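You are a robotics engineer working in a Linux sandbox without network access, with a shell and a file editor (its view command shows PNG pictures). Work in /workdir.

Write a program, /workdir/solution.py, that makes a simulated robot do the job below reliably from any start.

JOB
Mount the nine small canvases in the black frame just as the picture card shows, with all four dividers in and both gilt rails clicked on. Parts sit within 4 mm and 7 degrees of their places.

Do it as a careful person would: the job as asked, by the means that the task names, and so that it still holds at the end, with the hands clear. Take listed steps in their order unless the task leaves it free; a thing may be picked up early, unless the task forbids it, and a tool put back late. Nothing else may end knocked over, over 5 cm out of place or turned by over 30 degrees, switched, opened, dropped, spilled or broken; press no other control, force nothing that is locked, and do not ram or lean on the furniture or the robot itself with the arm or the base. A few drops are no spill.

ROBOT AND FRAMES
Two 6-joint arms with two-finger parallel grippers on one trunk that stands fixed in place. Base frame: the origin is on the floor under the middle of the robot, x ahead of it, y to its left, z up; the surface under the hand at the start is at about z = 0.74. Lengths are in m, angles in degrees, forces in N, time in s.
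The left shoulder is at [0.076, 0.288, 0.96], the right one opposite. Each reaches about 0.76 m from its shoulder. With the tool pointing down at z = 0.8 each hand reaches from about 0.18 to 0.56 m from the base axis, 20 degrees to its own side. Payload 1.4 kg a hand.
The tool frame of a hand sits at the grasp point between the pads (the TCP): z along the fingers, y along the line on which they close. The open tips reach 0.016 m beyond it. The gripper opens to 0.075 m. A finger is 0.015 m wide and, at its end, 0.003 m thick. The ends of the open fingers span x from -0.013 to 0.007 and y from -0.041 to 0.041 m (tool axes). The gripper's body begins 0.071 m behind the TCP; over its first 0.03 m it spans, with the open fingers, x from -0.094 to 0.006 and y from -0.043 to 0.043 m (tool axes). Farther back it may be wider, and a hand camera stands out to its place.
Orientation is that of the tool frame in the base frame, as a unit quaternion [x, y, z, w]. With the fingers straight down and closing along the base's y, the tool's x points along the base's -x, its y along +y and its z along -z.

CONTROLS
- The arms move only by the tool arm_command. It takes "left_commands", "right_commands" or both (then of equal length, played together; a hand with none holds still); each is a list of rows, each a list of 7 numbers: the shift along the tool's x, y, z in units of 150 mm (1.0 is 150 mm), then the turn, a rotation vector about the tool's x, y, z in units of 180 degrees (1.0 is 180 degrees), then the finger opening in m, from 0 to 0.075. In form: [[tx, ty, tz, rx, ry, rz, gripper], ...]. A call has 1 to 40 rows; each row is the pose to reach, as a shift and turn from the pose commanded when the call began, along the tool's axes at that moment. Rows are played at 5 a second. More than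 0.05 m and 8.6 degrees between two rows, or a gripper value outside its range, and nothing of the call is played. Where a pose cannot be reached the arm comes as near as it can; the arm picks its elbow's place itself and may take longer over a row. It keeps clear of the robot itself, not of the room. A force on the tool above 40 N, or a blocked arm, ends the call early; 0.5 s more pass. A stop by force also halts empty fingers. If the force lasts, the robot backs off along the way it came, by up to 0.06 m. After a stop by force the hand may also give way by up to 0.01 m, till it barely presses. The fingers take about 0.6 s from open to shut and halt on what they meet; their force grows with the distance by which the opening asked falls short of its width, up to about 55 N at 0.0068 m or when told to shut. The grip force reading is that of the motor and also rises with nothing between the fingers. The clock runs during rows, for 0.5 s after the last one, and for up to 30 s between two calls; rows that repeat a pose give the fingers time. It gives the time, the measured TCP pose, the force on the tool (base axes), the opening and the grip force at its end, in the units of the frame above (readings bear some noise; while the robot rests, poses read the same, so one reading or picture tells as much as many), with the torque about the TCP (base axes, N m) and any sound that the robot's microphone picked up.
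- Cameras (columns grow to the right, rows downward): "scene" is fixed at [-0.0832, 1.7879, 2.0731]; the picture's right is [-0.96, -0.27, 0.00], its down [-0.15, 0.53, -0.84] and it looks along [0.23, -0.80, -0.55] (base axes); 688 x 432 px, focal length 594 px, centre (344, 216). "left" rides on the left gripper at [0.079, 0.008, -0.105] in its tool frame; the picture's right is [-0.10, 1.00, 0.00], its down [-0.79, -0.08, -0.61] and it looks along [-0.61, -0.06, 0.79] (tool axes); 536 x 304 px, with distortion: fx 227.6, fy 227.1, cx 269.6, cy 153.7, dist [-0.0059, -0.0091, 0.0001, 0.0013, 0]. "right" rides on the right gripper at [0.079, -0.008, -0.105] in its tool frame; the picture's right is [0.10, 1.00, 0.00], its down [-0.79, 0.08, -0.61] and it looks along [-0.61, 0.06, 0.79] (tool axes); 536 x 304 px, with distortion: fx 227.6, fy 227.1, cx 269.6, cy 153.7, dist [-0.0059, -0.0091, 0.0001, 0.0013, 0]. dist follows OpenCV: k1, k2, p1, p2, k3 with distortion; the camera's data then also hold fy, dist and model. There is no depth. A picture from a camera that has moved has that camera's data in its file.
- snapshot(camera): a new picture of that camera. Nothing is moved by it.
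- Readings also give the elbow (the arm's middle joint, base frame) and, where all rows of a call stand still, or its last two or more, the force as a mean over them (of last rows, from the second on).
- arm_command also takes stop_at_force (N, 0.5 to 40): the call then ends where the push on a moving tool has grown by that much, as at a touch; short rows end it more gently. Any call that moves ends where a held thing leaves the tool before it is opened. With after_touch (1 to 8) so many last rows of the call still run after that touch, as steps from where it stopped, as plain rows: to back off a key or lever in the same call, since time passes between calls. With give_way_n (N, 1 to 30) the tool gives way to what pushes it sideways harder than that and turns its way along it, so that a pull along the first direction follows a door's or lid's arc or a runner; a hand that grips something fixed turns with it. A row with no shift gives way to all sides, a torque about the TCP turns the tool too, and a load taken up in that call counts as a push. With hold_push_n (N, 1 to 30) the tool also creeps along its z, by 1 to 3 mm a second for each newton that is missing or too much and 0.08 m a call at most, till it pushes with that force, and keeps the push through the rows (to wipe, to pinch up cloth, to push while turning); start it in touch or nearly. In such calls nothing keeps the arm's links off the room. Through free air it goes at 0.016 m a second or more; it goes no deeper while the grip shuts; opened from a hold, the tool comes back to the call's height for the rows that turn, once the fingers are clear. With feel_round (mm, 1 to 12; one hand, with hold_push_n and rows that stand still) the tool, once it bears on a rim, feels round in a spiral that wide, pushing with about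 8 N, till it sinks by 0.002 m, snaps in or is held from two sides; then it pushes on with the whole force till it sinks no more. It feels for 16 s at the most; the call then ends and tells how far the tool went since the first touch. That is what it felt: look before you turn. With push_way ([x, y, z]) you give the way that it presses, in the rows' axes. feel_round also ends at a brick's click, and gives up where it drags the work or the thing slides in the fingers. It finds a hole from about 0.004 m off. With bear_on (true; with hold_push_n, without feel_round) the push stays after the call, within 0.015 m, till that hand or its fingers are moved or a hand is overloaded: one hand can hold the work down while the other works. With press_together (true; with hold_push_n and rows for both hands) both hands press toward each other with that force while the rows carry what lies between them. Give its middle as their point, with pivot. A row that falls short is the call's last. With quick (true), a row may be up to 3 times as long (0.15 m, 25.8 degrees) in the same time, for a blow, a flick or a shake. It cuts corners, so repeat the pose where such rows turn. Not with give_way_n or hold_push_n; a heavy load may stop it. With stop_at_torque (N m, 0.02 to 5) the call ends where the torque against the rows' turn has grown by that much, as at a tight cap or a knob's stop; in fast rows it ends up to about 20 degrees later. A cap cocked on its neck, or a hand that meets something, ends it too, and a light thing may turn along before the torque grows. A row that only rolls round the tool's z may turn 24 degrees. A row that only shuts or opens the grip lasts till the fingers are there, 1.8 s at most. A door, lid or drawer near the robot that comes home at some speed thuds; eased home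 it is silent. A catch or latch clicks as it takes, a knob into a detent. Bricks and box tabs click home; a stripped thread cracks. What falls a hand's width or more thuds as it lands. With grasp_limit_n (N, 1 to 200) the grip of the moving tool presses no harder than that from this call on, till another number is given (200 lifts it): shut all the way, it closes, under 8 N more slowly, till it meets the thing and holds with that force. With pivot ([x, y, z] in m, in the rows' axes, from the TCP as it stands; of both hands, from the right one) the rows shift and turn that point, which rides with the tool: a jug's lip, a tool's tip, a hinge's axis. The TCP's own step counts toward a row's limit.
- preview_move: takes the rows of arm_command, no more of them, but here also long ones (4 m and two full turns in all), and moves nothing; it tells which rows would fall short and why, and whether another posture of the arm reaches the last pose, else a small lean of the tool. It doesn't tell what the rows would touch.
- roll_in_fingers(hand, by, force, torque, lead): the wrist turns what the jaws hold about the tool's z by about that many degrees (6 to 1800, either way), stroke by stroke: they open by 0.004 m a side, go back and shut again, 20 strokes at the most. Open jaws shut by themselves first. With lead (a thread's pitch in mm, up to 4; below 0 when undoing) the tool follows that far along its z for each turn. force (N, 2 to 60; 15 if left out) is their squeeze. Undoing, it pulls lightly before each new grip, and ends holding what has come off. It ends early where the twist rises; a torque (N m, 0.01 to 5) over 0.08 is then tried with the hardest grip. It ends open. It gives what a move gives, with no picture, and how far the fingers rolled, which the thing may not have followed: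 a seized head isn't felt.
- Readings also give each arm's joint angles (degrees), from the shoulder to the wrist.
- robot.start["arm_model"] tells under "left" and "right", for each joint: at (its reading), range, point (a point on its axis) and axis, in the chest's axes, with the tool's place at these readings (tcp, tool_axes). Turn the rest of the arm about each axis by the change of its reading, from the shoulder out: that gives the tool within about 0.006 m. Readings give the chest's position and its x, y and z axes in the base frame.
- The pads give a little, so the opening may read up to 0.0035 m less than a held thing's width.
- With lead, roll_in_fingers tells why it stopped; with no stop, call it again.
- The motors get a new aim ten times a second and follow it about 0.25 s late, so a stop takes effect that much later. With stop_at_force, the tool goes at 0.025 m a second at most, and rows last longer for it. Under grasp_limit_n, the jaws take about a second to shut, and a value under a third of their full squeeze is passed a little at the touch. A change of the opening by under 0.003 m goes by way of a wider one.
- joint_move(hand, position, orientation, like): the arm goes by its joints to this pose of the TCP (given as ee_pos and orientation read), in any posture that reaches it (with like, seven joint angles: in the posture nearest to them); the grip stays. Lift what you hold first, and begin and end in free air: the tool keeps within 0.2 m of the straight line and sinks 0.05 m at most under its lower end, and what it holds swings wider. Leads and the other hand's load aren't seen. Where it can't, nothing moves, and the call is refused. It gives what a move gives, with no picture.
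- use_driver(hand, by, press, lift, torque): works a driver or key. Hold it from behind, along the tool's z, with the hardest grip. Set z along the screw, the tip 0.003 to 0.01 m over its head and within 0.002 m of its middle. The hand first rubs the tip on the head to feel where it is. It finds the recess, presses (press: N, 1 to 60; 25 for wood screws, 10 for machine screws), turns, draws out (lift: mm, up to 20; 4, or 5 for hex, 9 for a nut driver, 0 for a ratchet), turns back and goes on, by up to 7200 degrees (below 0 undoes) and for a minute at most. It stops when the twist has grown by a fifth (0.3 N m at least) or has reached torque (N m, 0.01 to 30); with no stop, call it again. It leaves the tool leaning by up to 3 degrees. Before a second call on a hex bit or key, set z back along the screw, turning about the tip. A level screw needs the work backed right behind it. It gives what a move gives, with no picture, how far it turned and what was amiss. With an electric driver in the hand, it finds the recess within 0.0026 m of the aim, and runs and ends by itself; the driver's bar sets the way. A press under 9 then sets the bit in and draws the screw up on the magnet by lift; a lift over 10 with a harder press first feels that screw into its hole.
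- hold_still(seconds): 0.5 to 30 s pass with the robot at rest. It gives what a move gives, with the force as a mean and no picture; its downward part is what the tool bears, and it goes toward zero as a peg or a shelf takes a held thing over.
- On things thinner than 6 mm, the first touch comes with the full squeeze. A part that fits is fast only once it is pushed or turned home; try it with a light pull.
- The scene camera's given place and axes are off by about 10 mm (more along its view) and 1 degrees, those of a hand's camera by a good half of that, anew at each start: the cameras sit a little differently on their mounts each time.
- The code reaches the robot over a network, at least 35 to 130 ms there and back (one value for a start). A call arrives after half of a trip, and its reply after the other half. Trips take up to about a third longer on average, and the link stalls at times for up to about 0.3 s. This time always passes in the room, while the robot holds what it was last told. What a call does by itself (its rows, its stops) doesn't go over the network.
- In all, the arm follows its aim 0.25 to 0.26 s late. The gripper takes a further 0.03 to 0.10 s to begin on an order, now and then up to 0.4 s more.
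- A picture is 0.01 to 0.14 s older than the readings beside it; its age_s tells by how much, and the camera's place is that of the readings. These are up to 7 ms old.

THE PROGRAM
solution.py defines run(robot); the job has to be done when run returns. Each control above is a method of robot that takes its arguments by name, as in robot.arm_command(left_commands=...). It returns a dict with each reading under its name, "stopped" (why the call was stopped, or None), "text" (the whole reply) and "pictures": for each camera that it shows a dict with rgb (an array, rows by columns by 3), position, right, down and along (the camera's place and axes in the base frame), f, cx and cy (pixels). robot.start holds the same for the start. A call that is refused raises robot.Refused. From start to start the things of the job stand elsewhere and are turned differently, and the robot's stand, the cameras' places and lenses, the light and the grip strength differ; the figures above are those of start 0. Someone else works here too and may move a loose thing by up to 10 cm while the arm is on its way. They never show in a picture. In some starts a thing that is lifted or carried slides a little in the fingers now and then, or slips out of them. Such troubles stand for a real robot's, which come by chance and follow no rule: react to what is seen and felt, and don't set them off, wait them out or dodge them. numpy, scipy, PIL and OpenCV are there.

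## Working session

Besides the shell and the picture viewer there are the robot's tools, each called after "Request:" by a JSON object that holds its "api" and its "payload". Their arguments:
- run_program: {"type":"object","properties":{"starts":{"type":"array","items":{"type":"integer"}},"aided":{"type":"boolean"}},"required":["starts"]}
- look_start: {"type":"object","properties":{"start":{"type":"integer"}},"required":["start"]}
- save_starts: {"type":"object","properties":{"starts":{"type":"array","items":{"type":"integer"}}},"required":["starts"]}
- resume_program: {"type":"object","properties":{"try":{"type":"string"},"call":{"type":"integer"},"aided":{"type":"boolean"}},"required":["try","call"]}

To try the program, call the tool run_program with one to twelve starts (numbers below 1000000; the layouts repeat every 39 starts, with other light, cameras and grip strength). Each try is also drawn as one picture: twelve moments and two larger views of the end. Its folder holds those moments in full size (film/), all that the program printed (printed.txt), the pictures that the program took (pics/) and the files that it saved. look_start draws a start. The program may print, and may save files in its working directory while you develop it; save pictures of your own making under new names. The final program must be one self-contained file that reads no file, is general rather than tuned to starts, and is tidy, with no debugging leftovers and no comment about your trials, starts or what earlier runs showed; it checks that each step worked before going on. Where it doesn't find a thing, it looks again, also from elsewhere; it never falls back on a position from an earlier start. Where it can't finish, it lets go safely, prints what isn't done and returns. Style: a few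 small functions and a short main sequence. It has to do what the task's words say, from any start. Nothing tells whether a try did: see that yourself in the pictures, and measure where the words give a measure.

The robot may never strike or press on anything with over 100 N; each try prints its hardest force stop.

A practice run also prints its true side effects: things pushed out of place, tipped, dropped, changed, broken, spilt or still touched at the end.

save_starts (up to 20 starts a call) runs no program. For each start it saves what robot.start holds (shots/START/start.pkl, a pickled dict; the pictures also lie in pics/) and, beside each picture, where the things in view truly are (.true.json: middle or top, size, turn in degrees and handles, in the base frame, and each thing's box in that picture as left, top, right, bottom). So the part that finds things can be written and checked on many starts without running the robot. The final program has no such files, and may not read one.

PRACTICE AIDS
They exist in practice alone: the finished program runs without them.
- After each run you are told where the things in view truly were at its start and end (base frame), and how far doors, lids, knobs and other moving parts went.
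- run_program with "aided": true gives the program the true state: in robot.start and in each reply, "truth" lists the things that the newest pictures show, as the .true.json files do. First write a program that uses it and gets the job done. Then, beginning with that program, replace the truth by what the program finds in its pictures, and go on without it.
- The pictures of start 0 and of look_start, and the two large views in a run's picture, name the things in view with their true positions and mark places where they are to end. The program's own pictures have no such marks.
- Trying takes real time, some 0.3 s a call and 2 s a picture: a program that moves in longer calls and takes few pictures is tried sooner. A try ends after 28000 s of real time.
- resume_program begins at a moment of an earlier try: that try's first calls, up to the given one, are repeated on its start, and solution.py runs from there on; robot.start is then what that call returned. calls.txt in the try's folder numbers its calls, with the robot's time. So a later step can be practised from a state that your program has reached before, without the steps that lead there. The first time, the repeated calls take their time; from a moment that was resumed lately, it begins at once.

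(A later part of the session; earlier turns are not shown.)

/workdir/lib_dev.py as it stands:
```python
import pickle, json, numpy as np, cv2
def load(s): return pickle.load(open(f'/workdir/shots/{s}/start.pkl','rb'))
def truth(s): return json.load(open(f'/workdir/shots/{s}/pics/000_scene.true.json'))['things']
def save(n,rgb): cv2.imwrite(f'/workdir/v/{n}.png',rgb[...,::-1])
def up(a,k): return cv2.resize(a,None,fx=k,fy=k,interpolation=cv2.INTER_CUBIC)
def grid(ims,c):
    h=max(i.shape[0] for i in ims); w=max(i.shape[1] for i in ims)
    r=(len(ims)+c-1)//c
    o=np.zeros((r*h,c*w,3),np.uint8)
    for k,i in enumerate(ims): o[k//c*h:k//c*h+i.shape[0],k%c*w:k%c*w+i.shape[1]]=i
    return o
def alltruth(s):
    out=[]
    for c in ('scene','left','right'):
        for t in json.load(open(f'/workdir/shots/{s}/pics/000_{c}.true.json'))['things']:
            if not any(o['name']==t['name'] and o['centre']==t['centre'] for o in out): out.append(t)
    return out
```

```bash
cd /workdir && cat solution.py kin.py t7.py
```

```text
import numpy as np, pickle, os, time, sys
sys.path.insert(0,'/workdir')
from kin import *
def down(p,yaw=0,pitch=0,roll=0):
    return mk((Ro.from_euler('z',yaw,degrees=True)*Ro.from_euler('y',180-pitch,degrees=True)*Ro.from_euler('x',roll,degrees=True)).as_matrix(),p)
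LOG=[]
def run(robot):
    cmd={h:toolpose(robot.start,h) for h in ('left','right')}
    f=[t for t in robot.start['truth'] if t['name']=='floater frame'][0]
    def play(h,Ts,g=0.0):
        Ds=[inv(cmd[h])@T for T in Ts]
        r=robot.arm_command(**{h+'_commands':[list(D[:3,3]/0.15)+list(rotvec(D)/180)+[g] for D in Ds]}); cmd[h]=Ts[-1]; return r
    def go(h,T):
        D=inv(cmd[h])@T; rv=rotvec(D)
        n=int(max(np.linalg.norm(D[:3,3])/0.03,np.linalg.norm(rv)/7,1))+1
        return play(h,[cmd[h]@mk(rot(rv*k/n),D[:3,3]*k/n) for k in range(1,n+1)])
    def snap(h,r,q,tag):
        s=robot.snapshot(camera=h); LOG.append(dict(h=h,r=r,s=s,q=q,F=f,tag=tag)); 
    F=np.array([f['centre'][0],f['centre'][1],0.76])
    h='left'; m=robot.start['arm_model'][h]; one=np.array([1,1,0,1,1,1,1.])
    go('right',down([0.3,-0.35,0.95])); r=go(h,down(F+[-0.08,0,0.1])); r=go(h,down(F+[-0.08,0,0.05]))
    q0=ik(m,cmd[h],r[h+'_joint angles'])
    for k in list(range(0,8))+list(range(8,-8,-1))+list(range(-8,1)):
        q=q0+k*0.15*one; r=play(h,[fk(m,q)]); snap(h,r,q,'step')
    rs=np.random.RandomState(0); pat=np.array([1,.5,0,-.7,1,1,1.])
    for mode in ('d1','d2','plain'):
      for k in range(7):
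        q=q0+rs.randn(7)*0.5*one; play(h,[fk(m,q+rs.randn(7)*one)]*2)
        if mode=='d1': r=play(h,[fk(m,q+pat*a*(-1)**j) for j,a in enumerate(np.linspace(2,0,30))])
        elif mode=='d2': r=play(h,[fk(m,q+pat*a*(-1)**(j//2)) for j,a in enumerate(np.linspace(1.3,0,40))])
        else: r=play(h,[fk(m,q)]*10)
        snap(h,r,q,mode)
    pickle.dump(LOG,open('log.pkl','wb'))
from geo import *
def screw(point,axis,deg):
    R=rot(np.asarray(axis)/np.linalg.norm(axis)*deg); return mk(R,point-R@point)
ACT=[0,1,3,4,5,6]
def fk(m,q,chest=mk(p=(0,0,0.96))):
    T=chest
    for i in ACT: T=T@screw(np.array(m['point'][i]),m['axis'][i],q[i]-m['at'][i])
    return T@mk(Ro.from_matrix(np.array(m['tool_axes']).T).as_matrix(),m['tcp'])
def ik(m,T,q):
    q=np.array(q,float)
    for it in range(20):
        A=fk(m,q); f=lambda B:np.r_[(inv(A)@B)[:3,3],np.radians(rotvec(inv(A)@B))]
        J=np.array([f(fk(m,q+np.eye(7)[i]*.01))/.01 for i in ACT]).T; d=np.linalg.solve(J,f(T)); q[ACT]+=np.clip(d,-15,15)
        if np.abs(d).max()<1e-4: break
    return q
from lib_dev import *; from edges import *
np.set_printoptions(suppress=True,linewidth=200,precision=1)
X0={'left':mk(rot([-28.45,-31.37,91.75]),np.array([79.14,7.79,-104.88])/1000),'right':mk(rot([-30.56,-27.73,81.07]),np.array([79.32,-7.87,-105.08])/1000)}
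Vx=np.array([(-48,0,-38),(-2,0,10),(4,1.3,16),(4,3.5,16),(5,8,-14),(5,23,-46),(5,26,-66)],float); V0=Vx.copy()
cnt=[14,3,2,14,12,6]; Wt=[]
for i,n in enumerate(cnt):
    for k in range(n): w=np.zeros(7); f=(k+.5)/n; w[i]=1-f; w[i+1]=f; Wt.append((w,i))
seg=np.array([i for w,i in Wt]); Wt=np.array([w for w,i in Wt])
def pts(Vx,gap):
    P=Wt@Vx/1000+[0,gap/2,0]; t=Vx[seg+1]-Vx[seg]; t/=np.linalg.norm(t,axis=1,keepdims=True)
    return np.r_[P,P*[1,-1,1]],np.r_[t,-t*[1,-1,1]]
def geom(p,X,gap,Vx):
    P,t=pts(Vx,gap); uv=proj(p,app(inv(X),P)); d=proj(p,app(inv(X),P+1e-4*t))-uv; d/=np.linalg.norm(d,axis=1,keepdims=True)
    return uv,d[:,::-1]*[1,-1]
sets=[]
for s in range(39):
    for h in X0:
        S=load(s); sets.append(dict(s=s,h=h,v=[(S['pictures'][h],S[h+'_finger_gap'])]))
for s in (0,5,11,23,18,37):
    L=pickle.load(open(f'runs/005_start{s}/log.pkl','rb'))
    for h in X0:
        LL=[l for l in L if l['h']==h]
        [d for d in sets if d['s']==s and d['h']==h][0]['v']+=[(l['s']['pictures'][h],l['r'][h+'_finger_gap']) for l in (LL[0],LL[1],LL[-1])]
def mount(h,x): 
    return mk(rot(x[3:])@X0[h][:3,:3],X0[h][:3,3]+x[:3]/1000)
for d in sets:
    p,gap=d['v'][0]; g=np.log(cv2.GaussianBlur(p['rgb'].astype(np.float32).mean(2),(0,0),1.5)+10)
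    uv,n=geom(p,X0[d['h']],gap,Vx); P,_=pts(Vx,gap); r=np.arange(-18,19,1.5)/1000; O=np.stack(np.meshgrid(r,r,r),-1).reshape(-1,3)
    uv=proj(p,app(inv(X0[d['h']]),P[None]-O[:,None])); sc=np.clip(samp(g,uv+2*n)-samp(g,uv-2*n),-.6,.6).mean(1)
    d['x']=np.r_[O[sc.argmax()]*1000,0,0,0]; d['sc']=sc.max()
print(np.array([d['sc'] for d in sets]).round(2).min())
for it in range(10):
    H=np.eye(21)/5**2; b=(V0-Vx).ravel()/5**2; back=[]; rr=[]
    for d in sets:
        Js=[];As=[];rs=[];ws=[]
        for p,gap in d['v']:
            img=cv2.GaussianBlur(p['rgb'].astype(np.float32),(0,0),.7); X=mount(d['h'],d['x'])
            uv,n=geom(p,X,gap,Vx); off,st=measure(img,uv,n,np.ones((len(n),3)),4 if it<4 else 2)
            Js.append(np.array([np.sum((geom(p,mount(d['h'],d['x']+e*.01),gap,Vx)[0]-uv)*n,1)/.01 for e in np.eye(6)]).T)
            As.append(np.array([np.sum((geom(p,X,gap,Vx+e.reshape(7,3)*.01)[0]-uv)*n,1)/.01 for e in np.eye(21)]).T)
            rs.append(off); sc=2 if it<4 else .6; ws.append(np.minimum(st/40,1)**2/(1+(off/sc)**2)**2/.5**2); rr.append(np.where(st>30,off,np.nan))
        J,A,r,w=np.vstack(Js),np.vstack(As),np.concatenate(rs),np.concatenate(ws); W=np.diag(1/np.array([5,5,5,.5,.5,.5])**2)
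        S=np.linalg.inv(J.T@(J*w[:,None])+W); Xc=A.T@(J*w[:,None]); bj=J.T@(w*r)-W@d['x']
        H+=A.T@(A*w[:,None])-Xc@S@Xc.T; b+=A.T@(w*r)-Xc@S@bj; back.append((S,bj,Xc))
    dv=np.linalg.solve(H,b); Vx=Vx+dv.reshape(7,3)
    for d,(S,bj,Xc) in zip(sets,back): d['x']=d['x']+S@(bj-Xc.T@dv)
print(Vx.round(1).tolist(),np.nanmedian(np.abs(rr))); print(np.nanmedian(rr,0)*10)
x=np.array([d['x'] for d in sets]); print(x.mean(0),x.std(0)*10,np.abs(x).max(0))
for d in sets:
    if d['s'] in (0,23,18,11): print(d['s'],d['h'],d['x'])
ims=[]
for d in sets[:4]:
    p,gap=d['v'][0]; im=up((255*(p['rgb']/255.)**.6).astype(np.uint8),1.6)
    for u in geom(p,mount(d['h'],d['x']),gap,Vx)[0]: cv2.circle(im,tuple(np.round(((u+.5)*1.6-.5)*8).astype(int)),8,(255,0,0),-1,cv2.LINE_AA,3)
    ims.append(im[130:])
save('a',grid(ims,2))
```

View /workdir/start0/pics/000_scene.png

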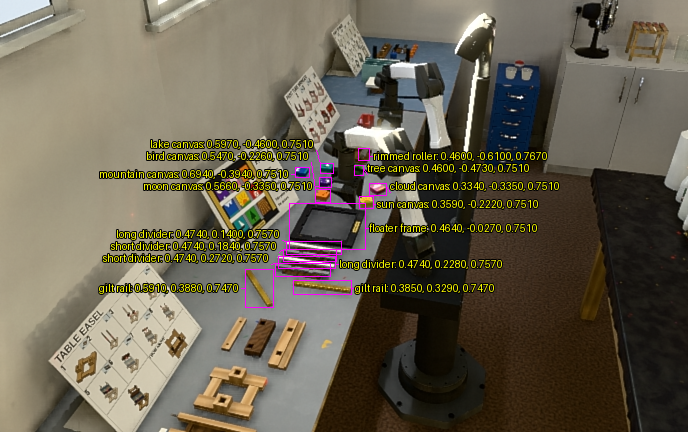

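```bash
cd /workdir && python3 -c "
from lib_dev import *
for t in alltruth(0): print({k:v for k,v in t.items() if k!='box'})
" | cut -c1-250; ls runs/004_start1/pics | head -50; cat t2.py t3.py t4.py
```

```text
{'name': 'floater frame', 'centre': [0.464, -0.027, 0.751], 'size': [0.244, 0.244, 0.023], 'yaw': -89.0, 'tilt': 0, 'foot_top_z': [0.74, 0.763]}
{'name': 'short divider', 'centre': [0.474, 0.272, 0.757], 'size': [0.014, 0.196, 0.01], 'yaw': -90.0, 'tilt': 0, 'foot_top_z': [0.752, 0.762]}
{'name': 'long divider', 'centre': [0.474, 0.228, 0.757], 'size': [0.014, 0.208, 0.01], 'yaw': -90.0, 'tilt': 0, 'foot_top_z': [0.752, 0.762]}
{'name': 'short divider', 'centre': [0.474, 0.184, 0.757], 'size': [0.014, 0.196, 0.01], 'yaw': -90.0, 'tilt': 0, 'foot_top_z': [0.752, 0.762]}
{'name': 'long divider', 'centre': [0.474, 0.14, 0.757], 'size': [0.014, 0.208, 0.01], 'yaw': -90.0, 'tilt': 0, 'foot_top_z': [0.752, 0.762]}
{'name': 'moon canvas', 'centre': [0.566, -0.335, 0.751], 'size': [0.05, 0.05, 0.022], 'yaw': 4.0, 'tilt': 0, 'foot_top_z': [0.74, 0.762]}
{'name': 'cloud canvas', 'centre': [0.334, -0.335, 0.751], 'size': [0.05, 0.05, 0.022], 'yaw': -126.0, 'tilt': 0, 'foot_top_z': [0.74, 0.762]}
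{'name': 'bird canvas', 'centre': [0.547, -0.226, 0.751], 'size': [0.05, 0.05, 0.022], 'yaw': 84.0, 'tilt': 0, 'foot_top_z': [0.74, 0.762]}
{'name': 'mountain canvas', 'centre': [0.694, -0.394, 0.751], 'size': [0.05, 0.05, 0.022], 'yaw': -90.0, 'tilt': 0, 'foot_top_z': [0.74, 0.762]}
{'name': 'sun canvas', 'centre': [0.359, -0.222, 0.751], 'size': [0.05, 0.05, 0.022], 'yaw': -156.0, 'tilt': 0, 'foot_top_z': [0.74, 0.762]}
{'name': 'lake canvas', 'centre': [0.597, -0.46, 0.751], 'size': [0.05, 0.05, 0.022], 'yaw': -175.0, 'tilt': 0, 'foot_top_z': [0.74, 0.762]}
{'name': 'tree canvas', 'centre': [0.46, -0.473, 0.751], 'size': [0.05, 0.05, 0.022], 'yaw': -71.0, 'tilt': 0, 'foot_top_z': [0.74, 0.762]}
{'name': 'field canvas', 'centre': [0.446, -0.248, 0.751], 'size': [0.05, 0.05, 0.022], 'yaw': 35.0, 'tilt': 0, 'foot_top_z': [0.74, 0.762]}
{'name': 'gilt rail', 'centre': [0.385, 0.329, 0.747], 'size': [0.018, 0.2, 0.014], 'yaw': -87.0, 'tilt': 0, 'foot_top_z': [0.74, 0.754]}
{'name': 'gilt rail', 'centre': [0.591, 0.388, 0.747], 'size': [0.018, 0.2, 0.014], 'yaw': -136.0, 'tilt': 0, 'foot_top_z': [0.74, 0.754]}
{'name': 'rimmed roller', 'centre': [0.46, -0.61, 0.767], 'size': [0.124, 0.031, 0.031], 'yaw': -90.0, 'tilt': 0, 'foot_top_z': [0.752, 0.782]}
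000_left.json
000_left.png
000_right.json
000_right.png
000_scene.json
000_scene.png
004_right.json
004_right.png
006_right.json
006_right.png
008_right.json
008_right.png
011_right.json
011_right.png
013_right.json
013_right.png
015_right.json
015_right.png
018_right.json
018_right.png
020_right.json
020_right.png
022_right.json
022_right.png
025_right.json
025_right.png
027_right.json
027_right.png
030_right.json
030_right.png
032_right.json
032_right.png
036_left.json
036_left.png
038_left.json
038_left.png
041_left.json
041_left.png
043_left.json
043_left.png
046_left.json
046_left.png
048_left.json
048_left.png
050_left.json
050_left.png
053_left.json
053_left.png
from t1 import *
from scipy.optimize import least_squares
G.update(i=93,iy=93,ex=105.5,ey=99.5,t0=118,t1=102)
V=[]
m=Model(frame(G))
for s in (0,11,23,18,37):
    L=pickle.load(open(f'runs/005_start{s}/log.pkl','rb'))
    for h in ('right','left'):
        LL=[l for l in L if l['h']==h][3:-1]; E=None
        for l in LL:
            p=l['s']['pictures'][h]; F=flat(*l['F']['centre'][:2],0.74,l['F']['yaw']); T0=inv(campose(p))@F
            if E is None:
                T,q,info=max((fit(p,m,T0,np.array([.03,.03,.03,8,8,8]),mask=fmask(p,0),ranges=(25,20,16,10,6,4,3,2),T=T0@flat(0,0,0,a)) for a in (-5,0,5)),key=lambda x:x[1]); E=T@inv(T0)
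            else: T,q,info=fit(p,m,E@T0,np.array([.01,.01,.01,3,3,3]),mask=fmask(p,0))
            V.append(dict(s=s,h=h,l=l,p=p,T=T,q=q,F=F,T0=T0))
        print(s,h,[round(float(v['q']),2) for v in V[-len(LL):]])
V=[v for v in V if v['q']>0.5]
keys=list(G)
def boxes(g): return np.array([np.sort(np.reshape(b,(3,2)),1).T for b,c in frame(g)])/1000
extra=np.zeros(3)
for it in range(5):
    m=Model(frame(G)); B0=boxes(G); dP=[]
    for k in keys:
        B=boxes({**G,k:G[k]+.01}); dP.append((B[m.idx,0]+m.fr*(B[m.idx,1]-B[m.idx,0])-m.P)/.01)
    dP=np.array(dP); N=len(keys)+3; H=np.eye(N)*1e-3; b=np.zeros(N); rr=[]
    for v in V:
        p=v['p']=dict(v['p'],f=227.6+extra[0],fy=227.1+extra[0])
        v['T'],v['q'],I=fit(p,m,v['T'],np.array([.01,.01,.01,3,3,3]),mask=fmask(p,0),ranges=(3,3) if it<2 else (2,2)); T=v['T']; k,n=I['k'],I['n']
        Pc=app(T,m.P[k]); uv=proj(p,Pc); r=np.sum((I['tgt']-uv)*n,1)
        g=p['f']*np.c_[n,-np.sum(n*Pc[:,:2],1)/Pc[:,2]]/Pc[:,2:]@T[:3,:3]
        J=np.c_[g,np.cross(m.P[k],g)]; _,_,diff=visible(p,m,T,[(m,T)],fmask(p,0))
        img=cv2.GaussianBlur(p['rgb'].astype(np.float32).mean(2),(0,0),.7); sgn=np.sign(samp(img,(uv+1.5*n)[:,None])-samp(img,(uv-1.5*n)[:,None]))[:,0]
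        A=np.c_[np.einsum('knc,nc->nk',dP[:,k],g),np.sum((uv-[p['cx'],p['cy']])*n,1)/p['f'],sgn,0*sgn]
        r=r-extra[1]*sgn
        w=I['w0']/(1+(r/(1 if it<2 else .5))**2)**2; S=np.linalg.inv(J.T@(J*w[:,None])+np.eye(6)*10); X=A.T@(J*w[:,None])
        H+=A.T@(A*w[:,None])-X@S@X.T; b+=A.T@(w*r)-X@S@(J.T@(w*r)); rr+=list(r[I['w0']>.5])
    d=np.linalg.solve(H,b)
    for k,x in zip(keys,d): G[k]+=x
    extra+=d[-3:]
    print({k:round(float(x),2) for k,x in G.items()},extra.round(2),np.median(np.abs(rr)).round(3),np.mean([v['q'] for v in V]).round(3))
pickle.dump((V,G),open('V.pkl','wb'))
acc=0;ws=0
for v in V:
    p=v['p']; C=inv(v['T']); a=(G['h']/1000,-.13,.13,-.13,.13,.0002)
    im=rectify(p,C,*a).astype(float); w=rectify(p,C,*a,img=(1-fmask(p,0)).astype(np.float32)).clip(0,1)
    X,Y=np.meshgrid(np.arange(-.13,.13,.0002),np.arange(.13,-.13,-.0002)); dz=C[2,3]-a[0]; d2=(X-C[0,3])**2+(Y-C[1,3])**2+dz*dz
    w=w*(dz/d2**1.5)**4; acc=acc+im*w[...,None]; ws=ws+w
save('a',(255*(acc/ws[...,None]/200).clip(0,1)**.6).astype(np.uint8))
from lib_dev import *; from kin import *
from scipy.optimize import least_squares
np.set_printoptions(suppress=True,linewidth=200,precision=2)
V,G=pickle.load(open('V.pkl','rb'))
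def vec(E): return np.r_[E[:3,3]*1000,rotvec(E)]
def tw(x): return mk(rot(x[3:]),x[:3]/1000)
for h in ('left','right'):
  for s in (0,23):
    m=load(s)['arm_model'][h]; q=np.array([0,0,0,90,90,90,0.]); T=mk(); 
    for i in ACT:
        print(h,i,app(T,np.array(m['point'][i])).round(4).tolist(),(T[:3,:3]@m['axis'][i]).round(4).tolist()) if s==0 else 0
        T=T@screw(np.array(m['point'][i]),m['axis'][i],q[i]-m['at'][i])
    print(fk(m,q)[:3].round(4).tolist())
for s in (0,11,23,18,37):
  for h in ('right','left'):
    W=[v for v in V if v['s']==s and v['h']==h and v['q']>.7]; m=load(s)['arm_model'][h]
    Q=[np.array(v['l']['r'][h+'_joint angles']) for v in W]
    X=[inv(toolpose(v['l']['r'],h))@campose(v['p']) for v in W]; X0=mk(Ro.from_matrix([x[:3,:3] for x in X]).mean().as_matrix(),np.mean([x[:3,3] for x in X],0))
    e=np.array([vec(inv(fk(m,q))@toolpose(v['l']['r'],h)) for q,v in zip(Q,W)])
    print(s,h,len(W),'fk-read',e.mean(0),e.std(0),'cam sd',np.std([vec(inv(X0)@x) for x in X],0))
    def res(x,pri=True):
        o=[]
        for v,q in zip(W,Q):
            dq=np.zeros(7); dq[ACT]=x[:6]
            T=campose(v['p'])@inv(X0)@inv(fk(m,q))@fk(m,q+dq)@tw(x[6:12])
            E=inv(T)@v['F']@flat(x[12]/1000,x[13]/1000,0,x[14])@inv(v['T'])@inv(X0)
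            o.append(vec(E)*[1,1,1,4,4,4])
        return np.r_[np.ravel(o),x/np.r_[[5]*6,[10]*3,[2]*3,.5,.5,.5]] if pri else np.array(o)/[1,1,1,4,4,4]
    r=least_squares(res,np.zeros(15)); print('    dq',r.x[:6],'mount',r.x[6:12],r.x[12:],'res',res(r.x,False).std(0))
    if s==23: print(res(r.x,False))
from t1 import *; from kin import *
import sys
np.set_printoptions(suppress=True,linewidth=200,precision=2)
G=dict(i=92.5,iy=92.5,h=16,fl=6,ex=105.5,ey=99.5,sx=11,sy=6,p=33,w=7.5,q=33,v=7.5,tw=35.3,t0=118.3,t1=103.8); m=Model(frame(G))
out=[]
for d in sys.argv[1:]:
    s=int(d.split('start')[1]); L=pickle.load(open(d+'/log.pkl','rb')); h='left'; am=load(s)['arm_model'][h]; E=None; rows=[]
    X0=inv(toolpose(L[0]['r'],h))@campose(L[0]['s']['pictures'][h])
    for l in L:
        p=l['s']['pictures'][h]; F=flat(*l['F']['centre'][:2],0.74,l['F']['yaw']); T0=inv(campose(p))@F
        if E is None:
            T,q,info=max((fit(p,m,T0,np.array([.03,.03,.03,8,8,8]),mask=fmask(p,0),ranges=(25,20,16,10,6,4,3,2),T=T0@flat(0,0,0,a)) for a in (-5,0,5)),key=lambda x:x[1]); E=T@inv(T0)
        T,q,info=fit(p,m,E@T0,np.array([.01,.01,.01,3,3,3]),mask=fmask(p,0))
        qr=ik(am,campose(p)@inv(X0),l['q']); qt=ik(am,F@inv(T)@E@inv(X0),l['q'])
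        rows.append(np.r_[l['q'][ACT],qr[ACT],qt[ACT],(F@inv(T)@E@inv(X0))[:3,3]*1000-fk(am,l['q'])[:3,3]*1000,toolpose(l['r'],h)[:3,3]*1000-fk(am,l['q'])[:3,3]*1000])
    R=np.array(rows); tags=np.array([l['tag'] for l in L]); S=R[tags=='step']
    im=np.full((300,1800,3),255,np.uint8)
    for j in range(6):
        for o,c in ((6,(255,0,0)),(12,(0,0,255))):
            pts=np.c_[150+300*j+(S[:,j]-S[0,j])*100,150-(S[:,o+j]-S[0,j])*100].astype(np.int32); cv2.polylines(im,[pts],False,c,1,cv2.LINE_AA)
            for u in pts: cv2.circle(im,tuple(u),2,c,-1)
        cv2.line(im,(30+300*j,270),(270+300*j,30),(180,180,180))
    out.append(im)
    for t in ('d1','d2','plain'):
        S=R[tags==t]; print(s,t,'read-cmd',(S[:,6:12]-S[:,:6]).std(0),'true-cmd',(S[:,12:18]-S[:,:6]).std(0),'xyz true',S[:,18:21].std(0),'read',S[:,21:].std(0),S[:,21:].mean(0))
save('a',np.vstack(out))
```

```bash
cd /workdir && python3 -c "
from lib_dev import *
import glob
fs=sorted(glob.glob('runs/004_start1/pics/*.png'))[3:]
print(len(fs),[f[-13:] for f in fs])
ims=[cv2.imread(f)[...,::-1] for f in fs]
save('a',grid(ims[:12],3)); save('b',grid(ims[12:],3))
"
```

```text
21 ['004_right.png', '006_right.png', '008_right.png', '011_right.png', '013_right.png', '015_right.png', '018_right.png', '020_right.png', '022_right.png', '025_right.png', '027_right.png', '030_right.png', '032_right.png', '/036_left.png', '/038_left.png', '/041_left.png', '/043_left.png', '/046_left.png', '/048_left.png', '/050_left.png', '/053_left.png']
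```

View /workdir/v/a.png

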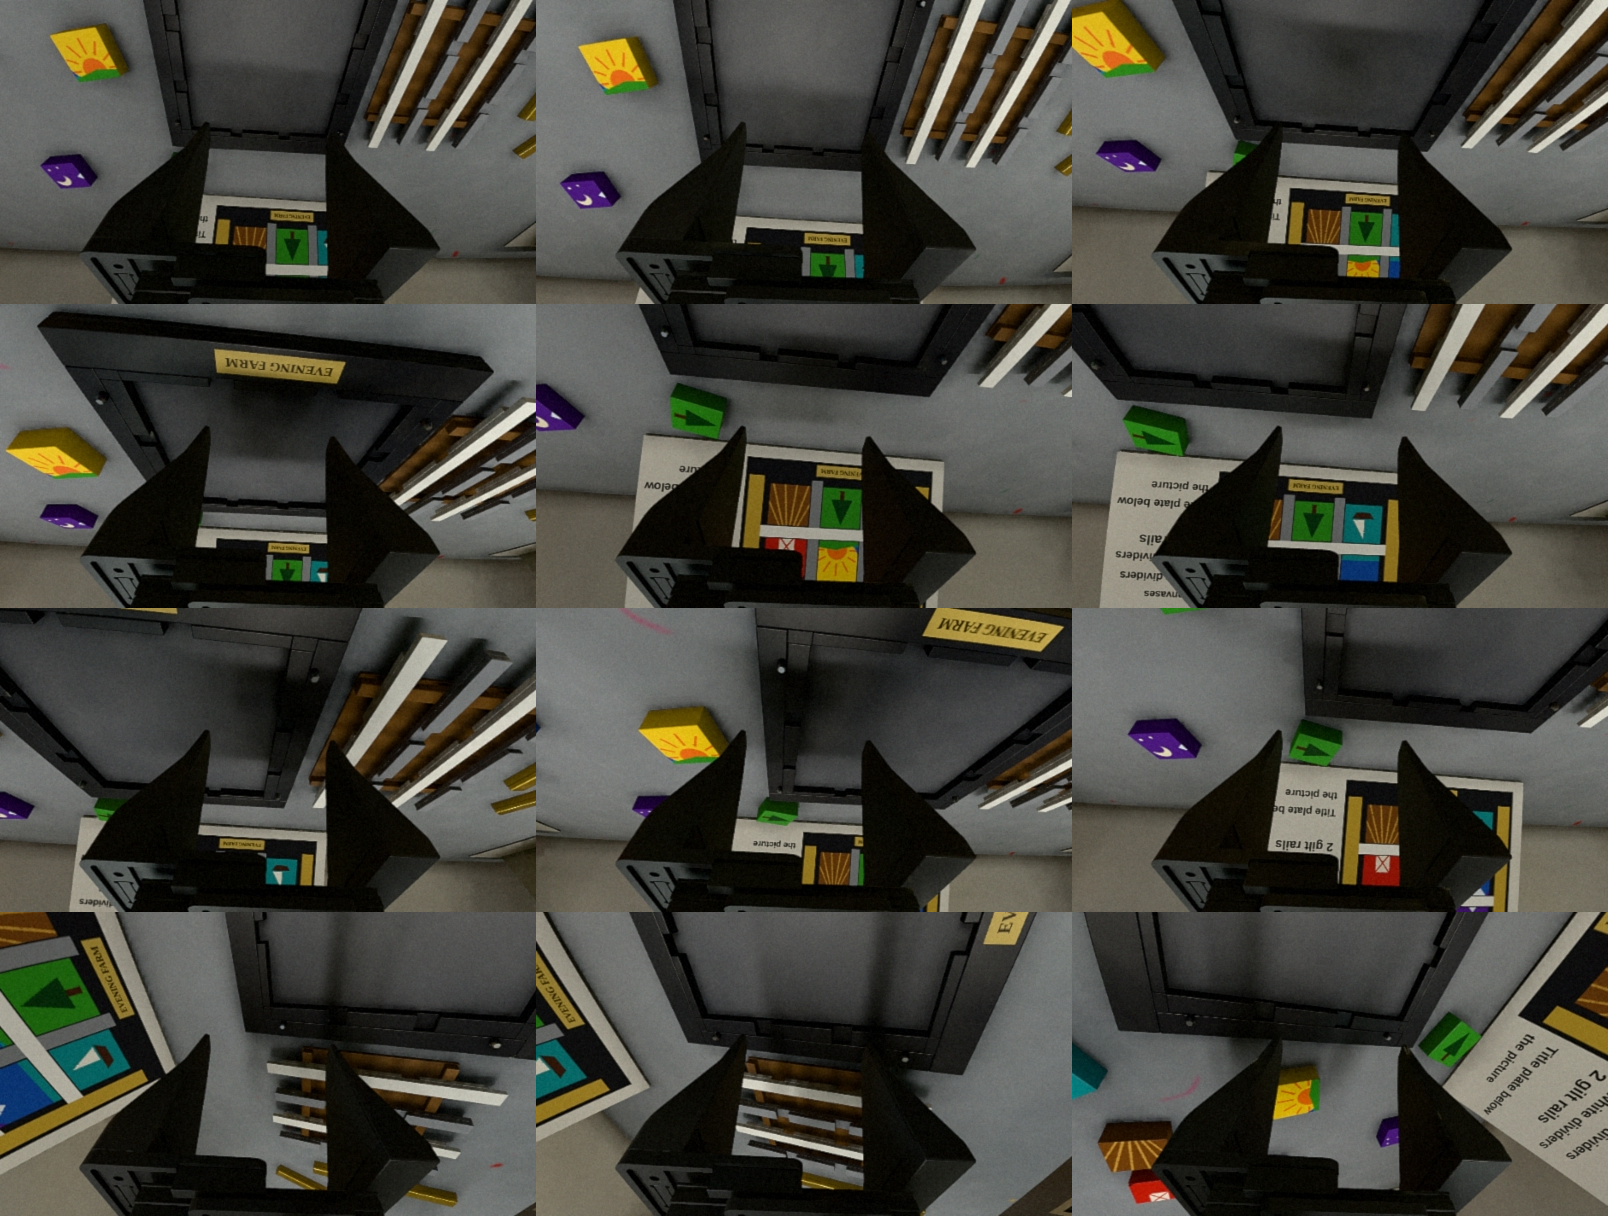

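View /workdir/v/b.png

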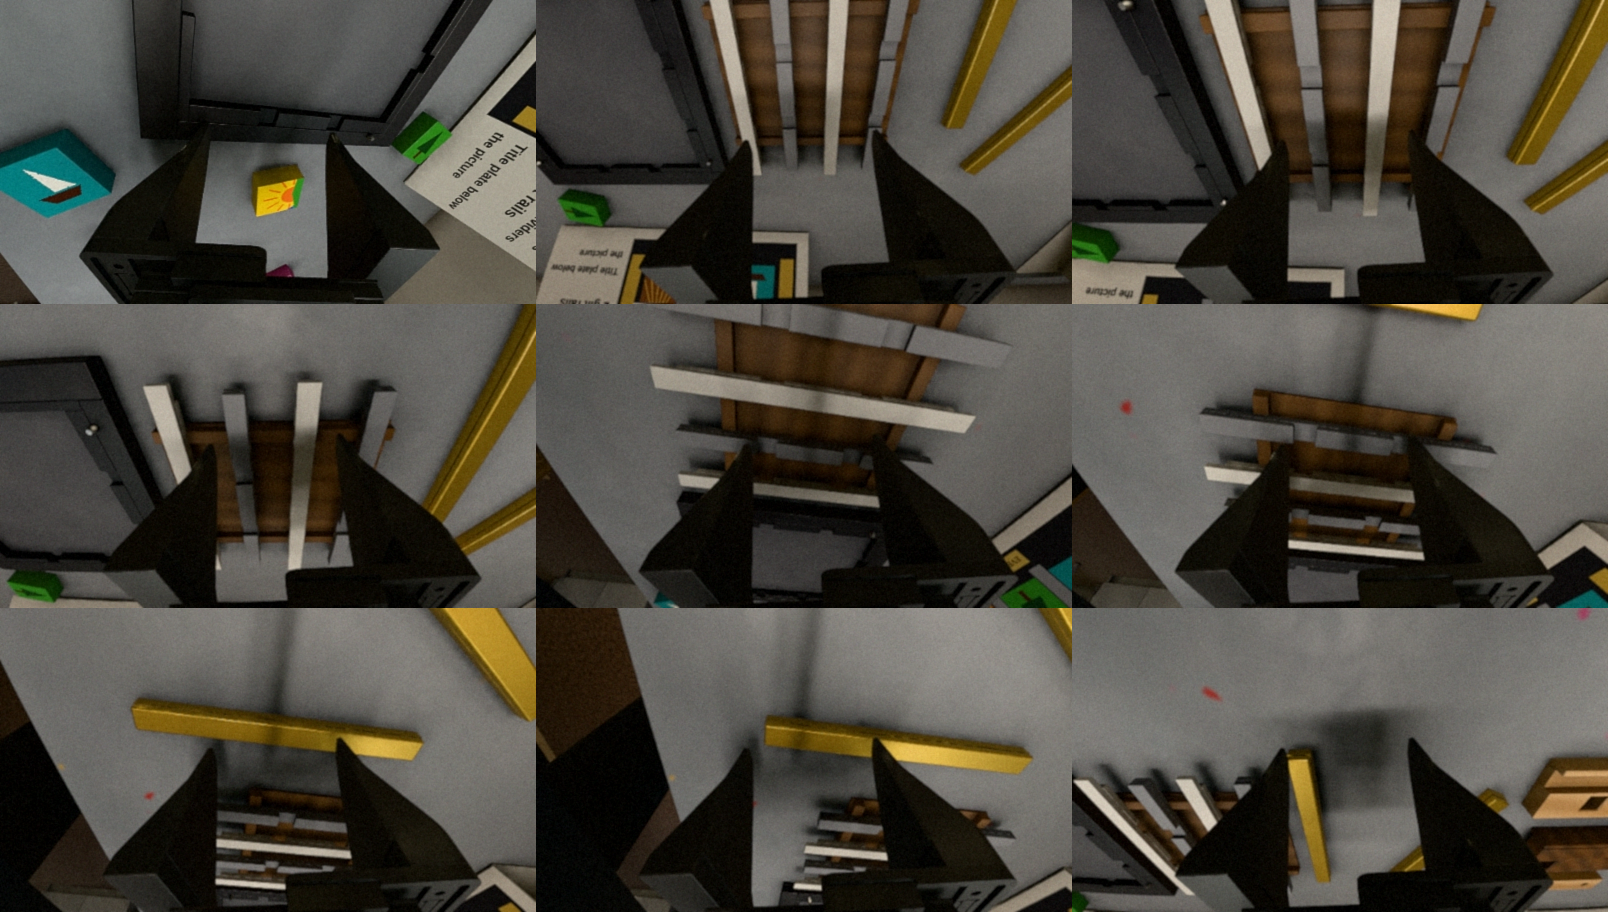

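```bash
cd /workdir && python3 -c "
from lib_dev import *
L=lambda n:(255*(cv2.imread('runs/004_start1/pics/'+n+'.png')[...,::-1]/255.)**.7).astype(np.uint8)
ims=[up(L('043_left')[30:170,90:450],4.4),up(L('046_left')[70:210,110:440],4.4),up(L('048_left')[70:170,110:440],4.4)]
save('a',np.vstack([grid([i],1) if i.shape[1]==1584 else np.pad(i,((0,0),(0,1584-i.shape[1]),(0,0))) for i in ims]))
save('b',grid([up(L('038_left')[100:240,400:536],5),up(L('053_left')[120:290,190:326],5),up(L('041_left')[60:230,130:266],5),up(L('041_left')[60:230,266:402],5)],2))
"
```

```text
(no output)
```

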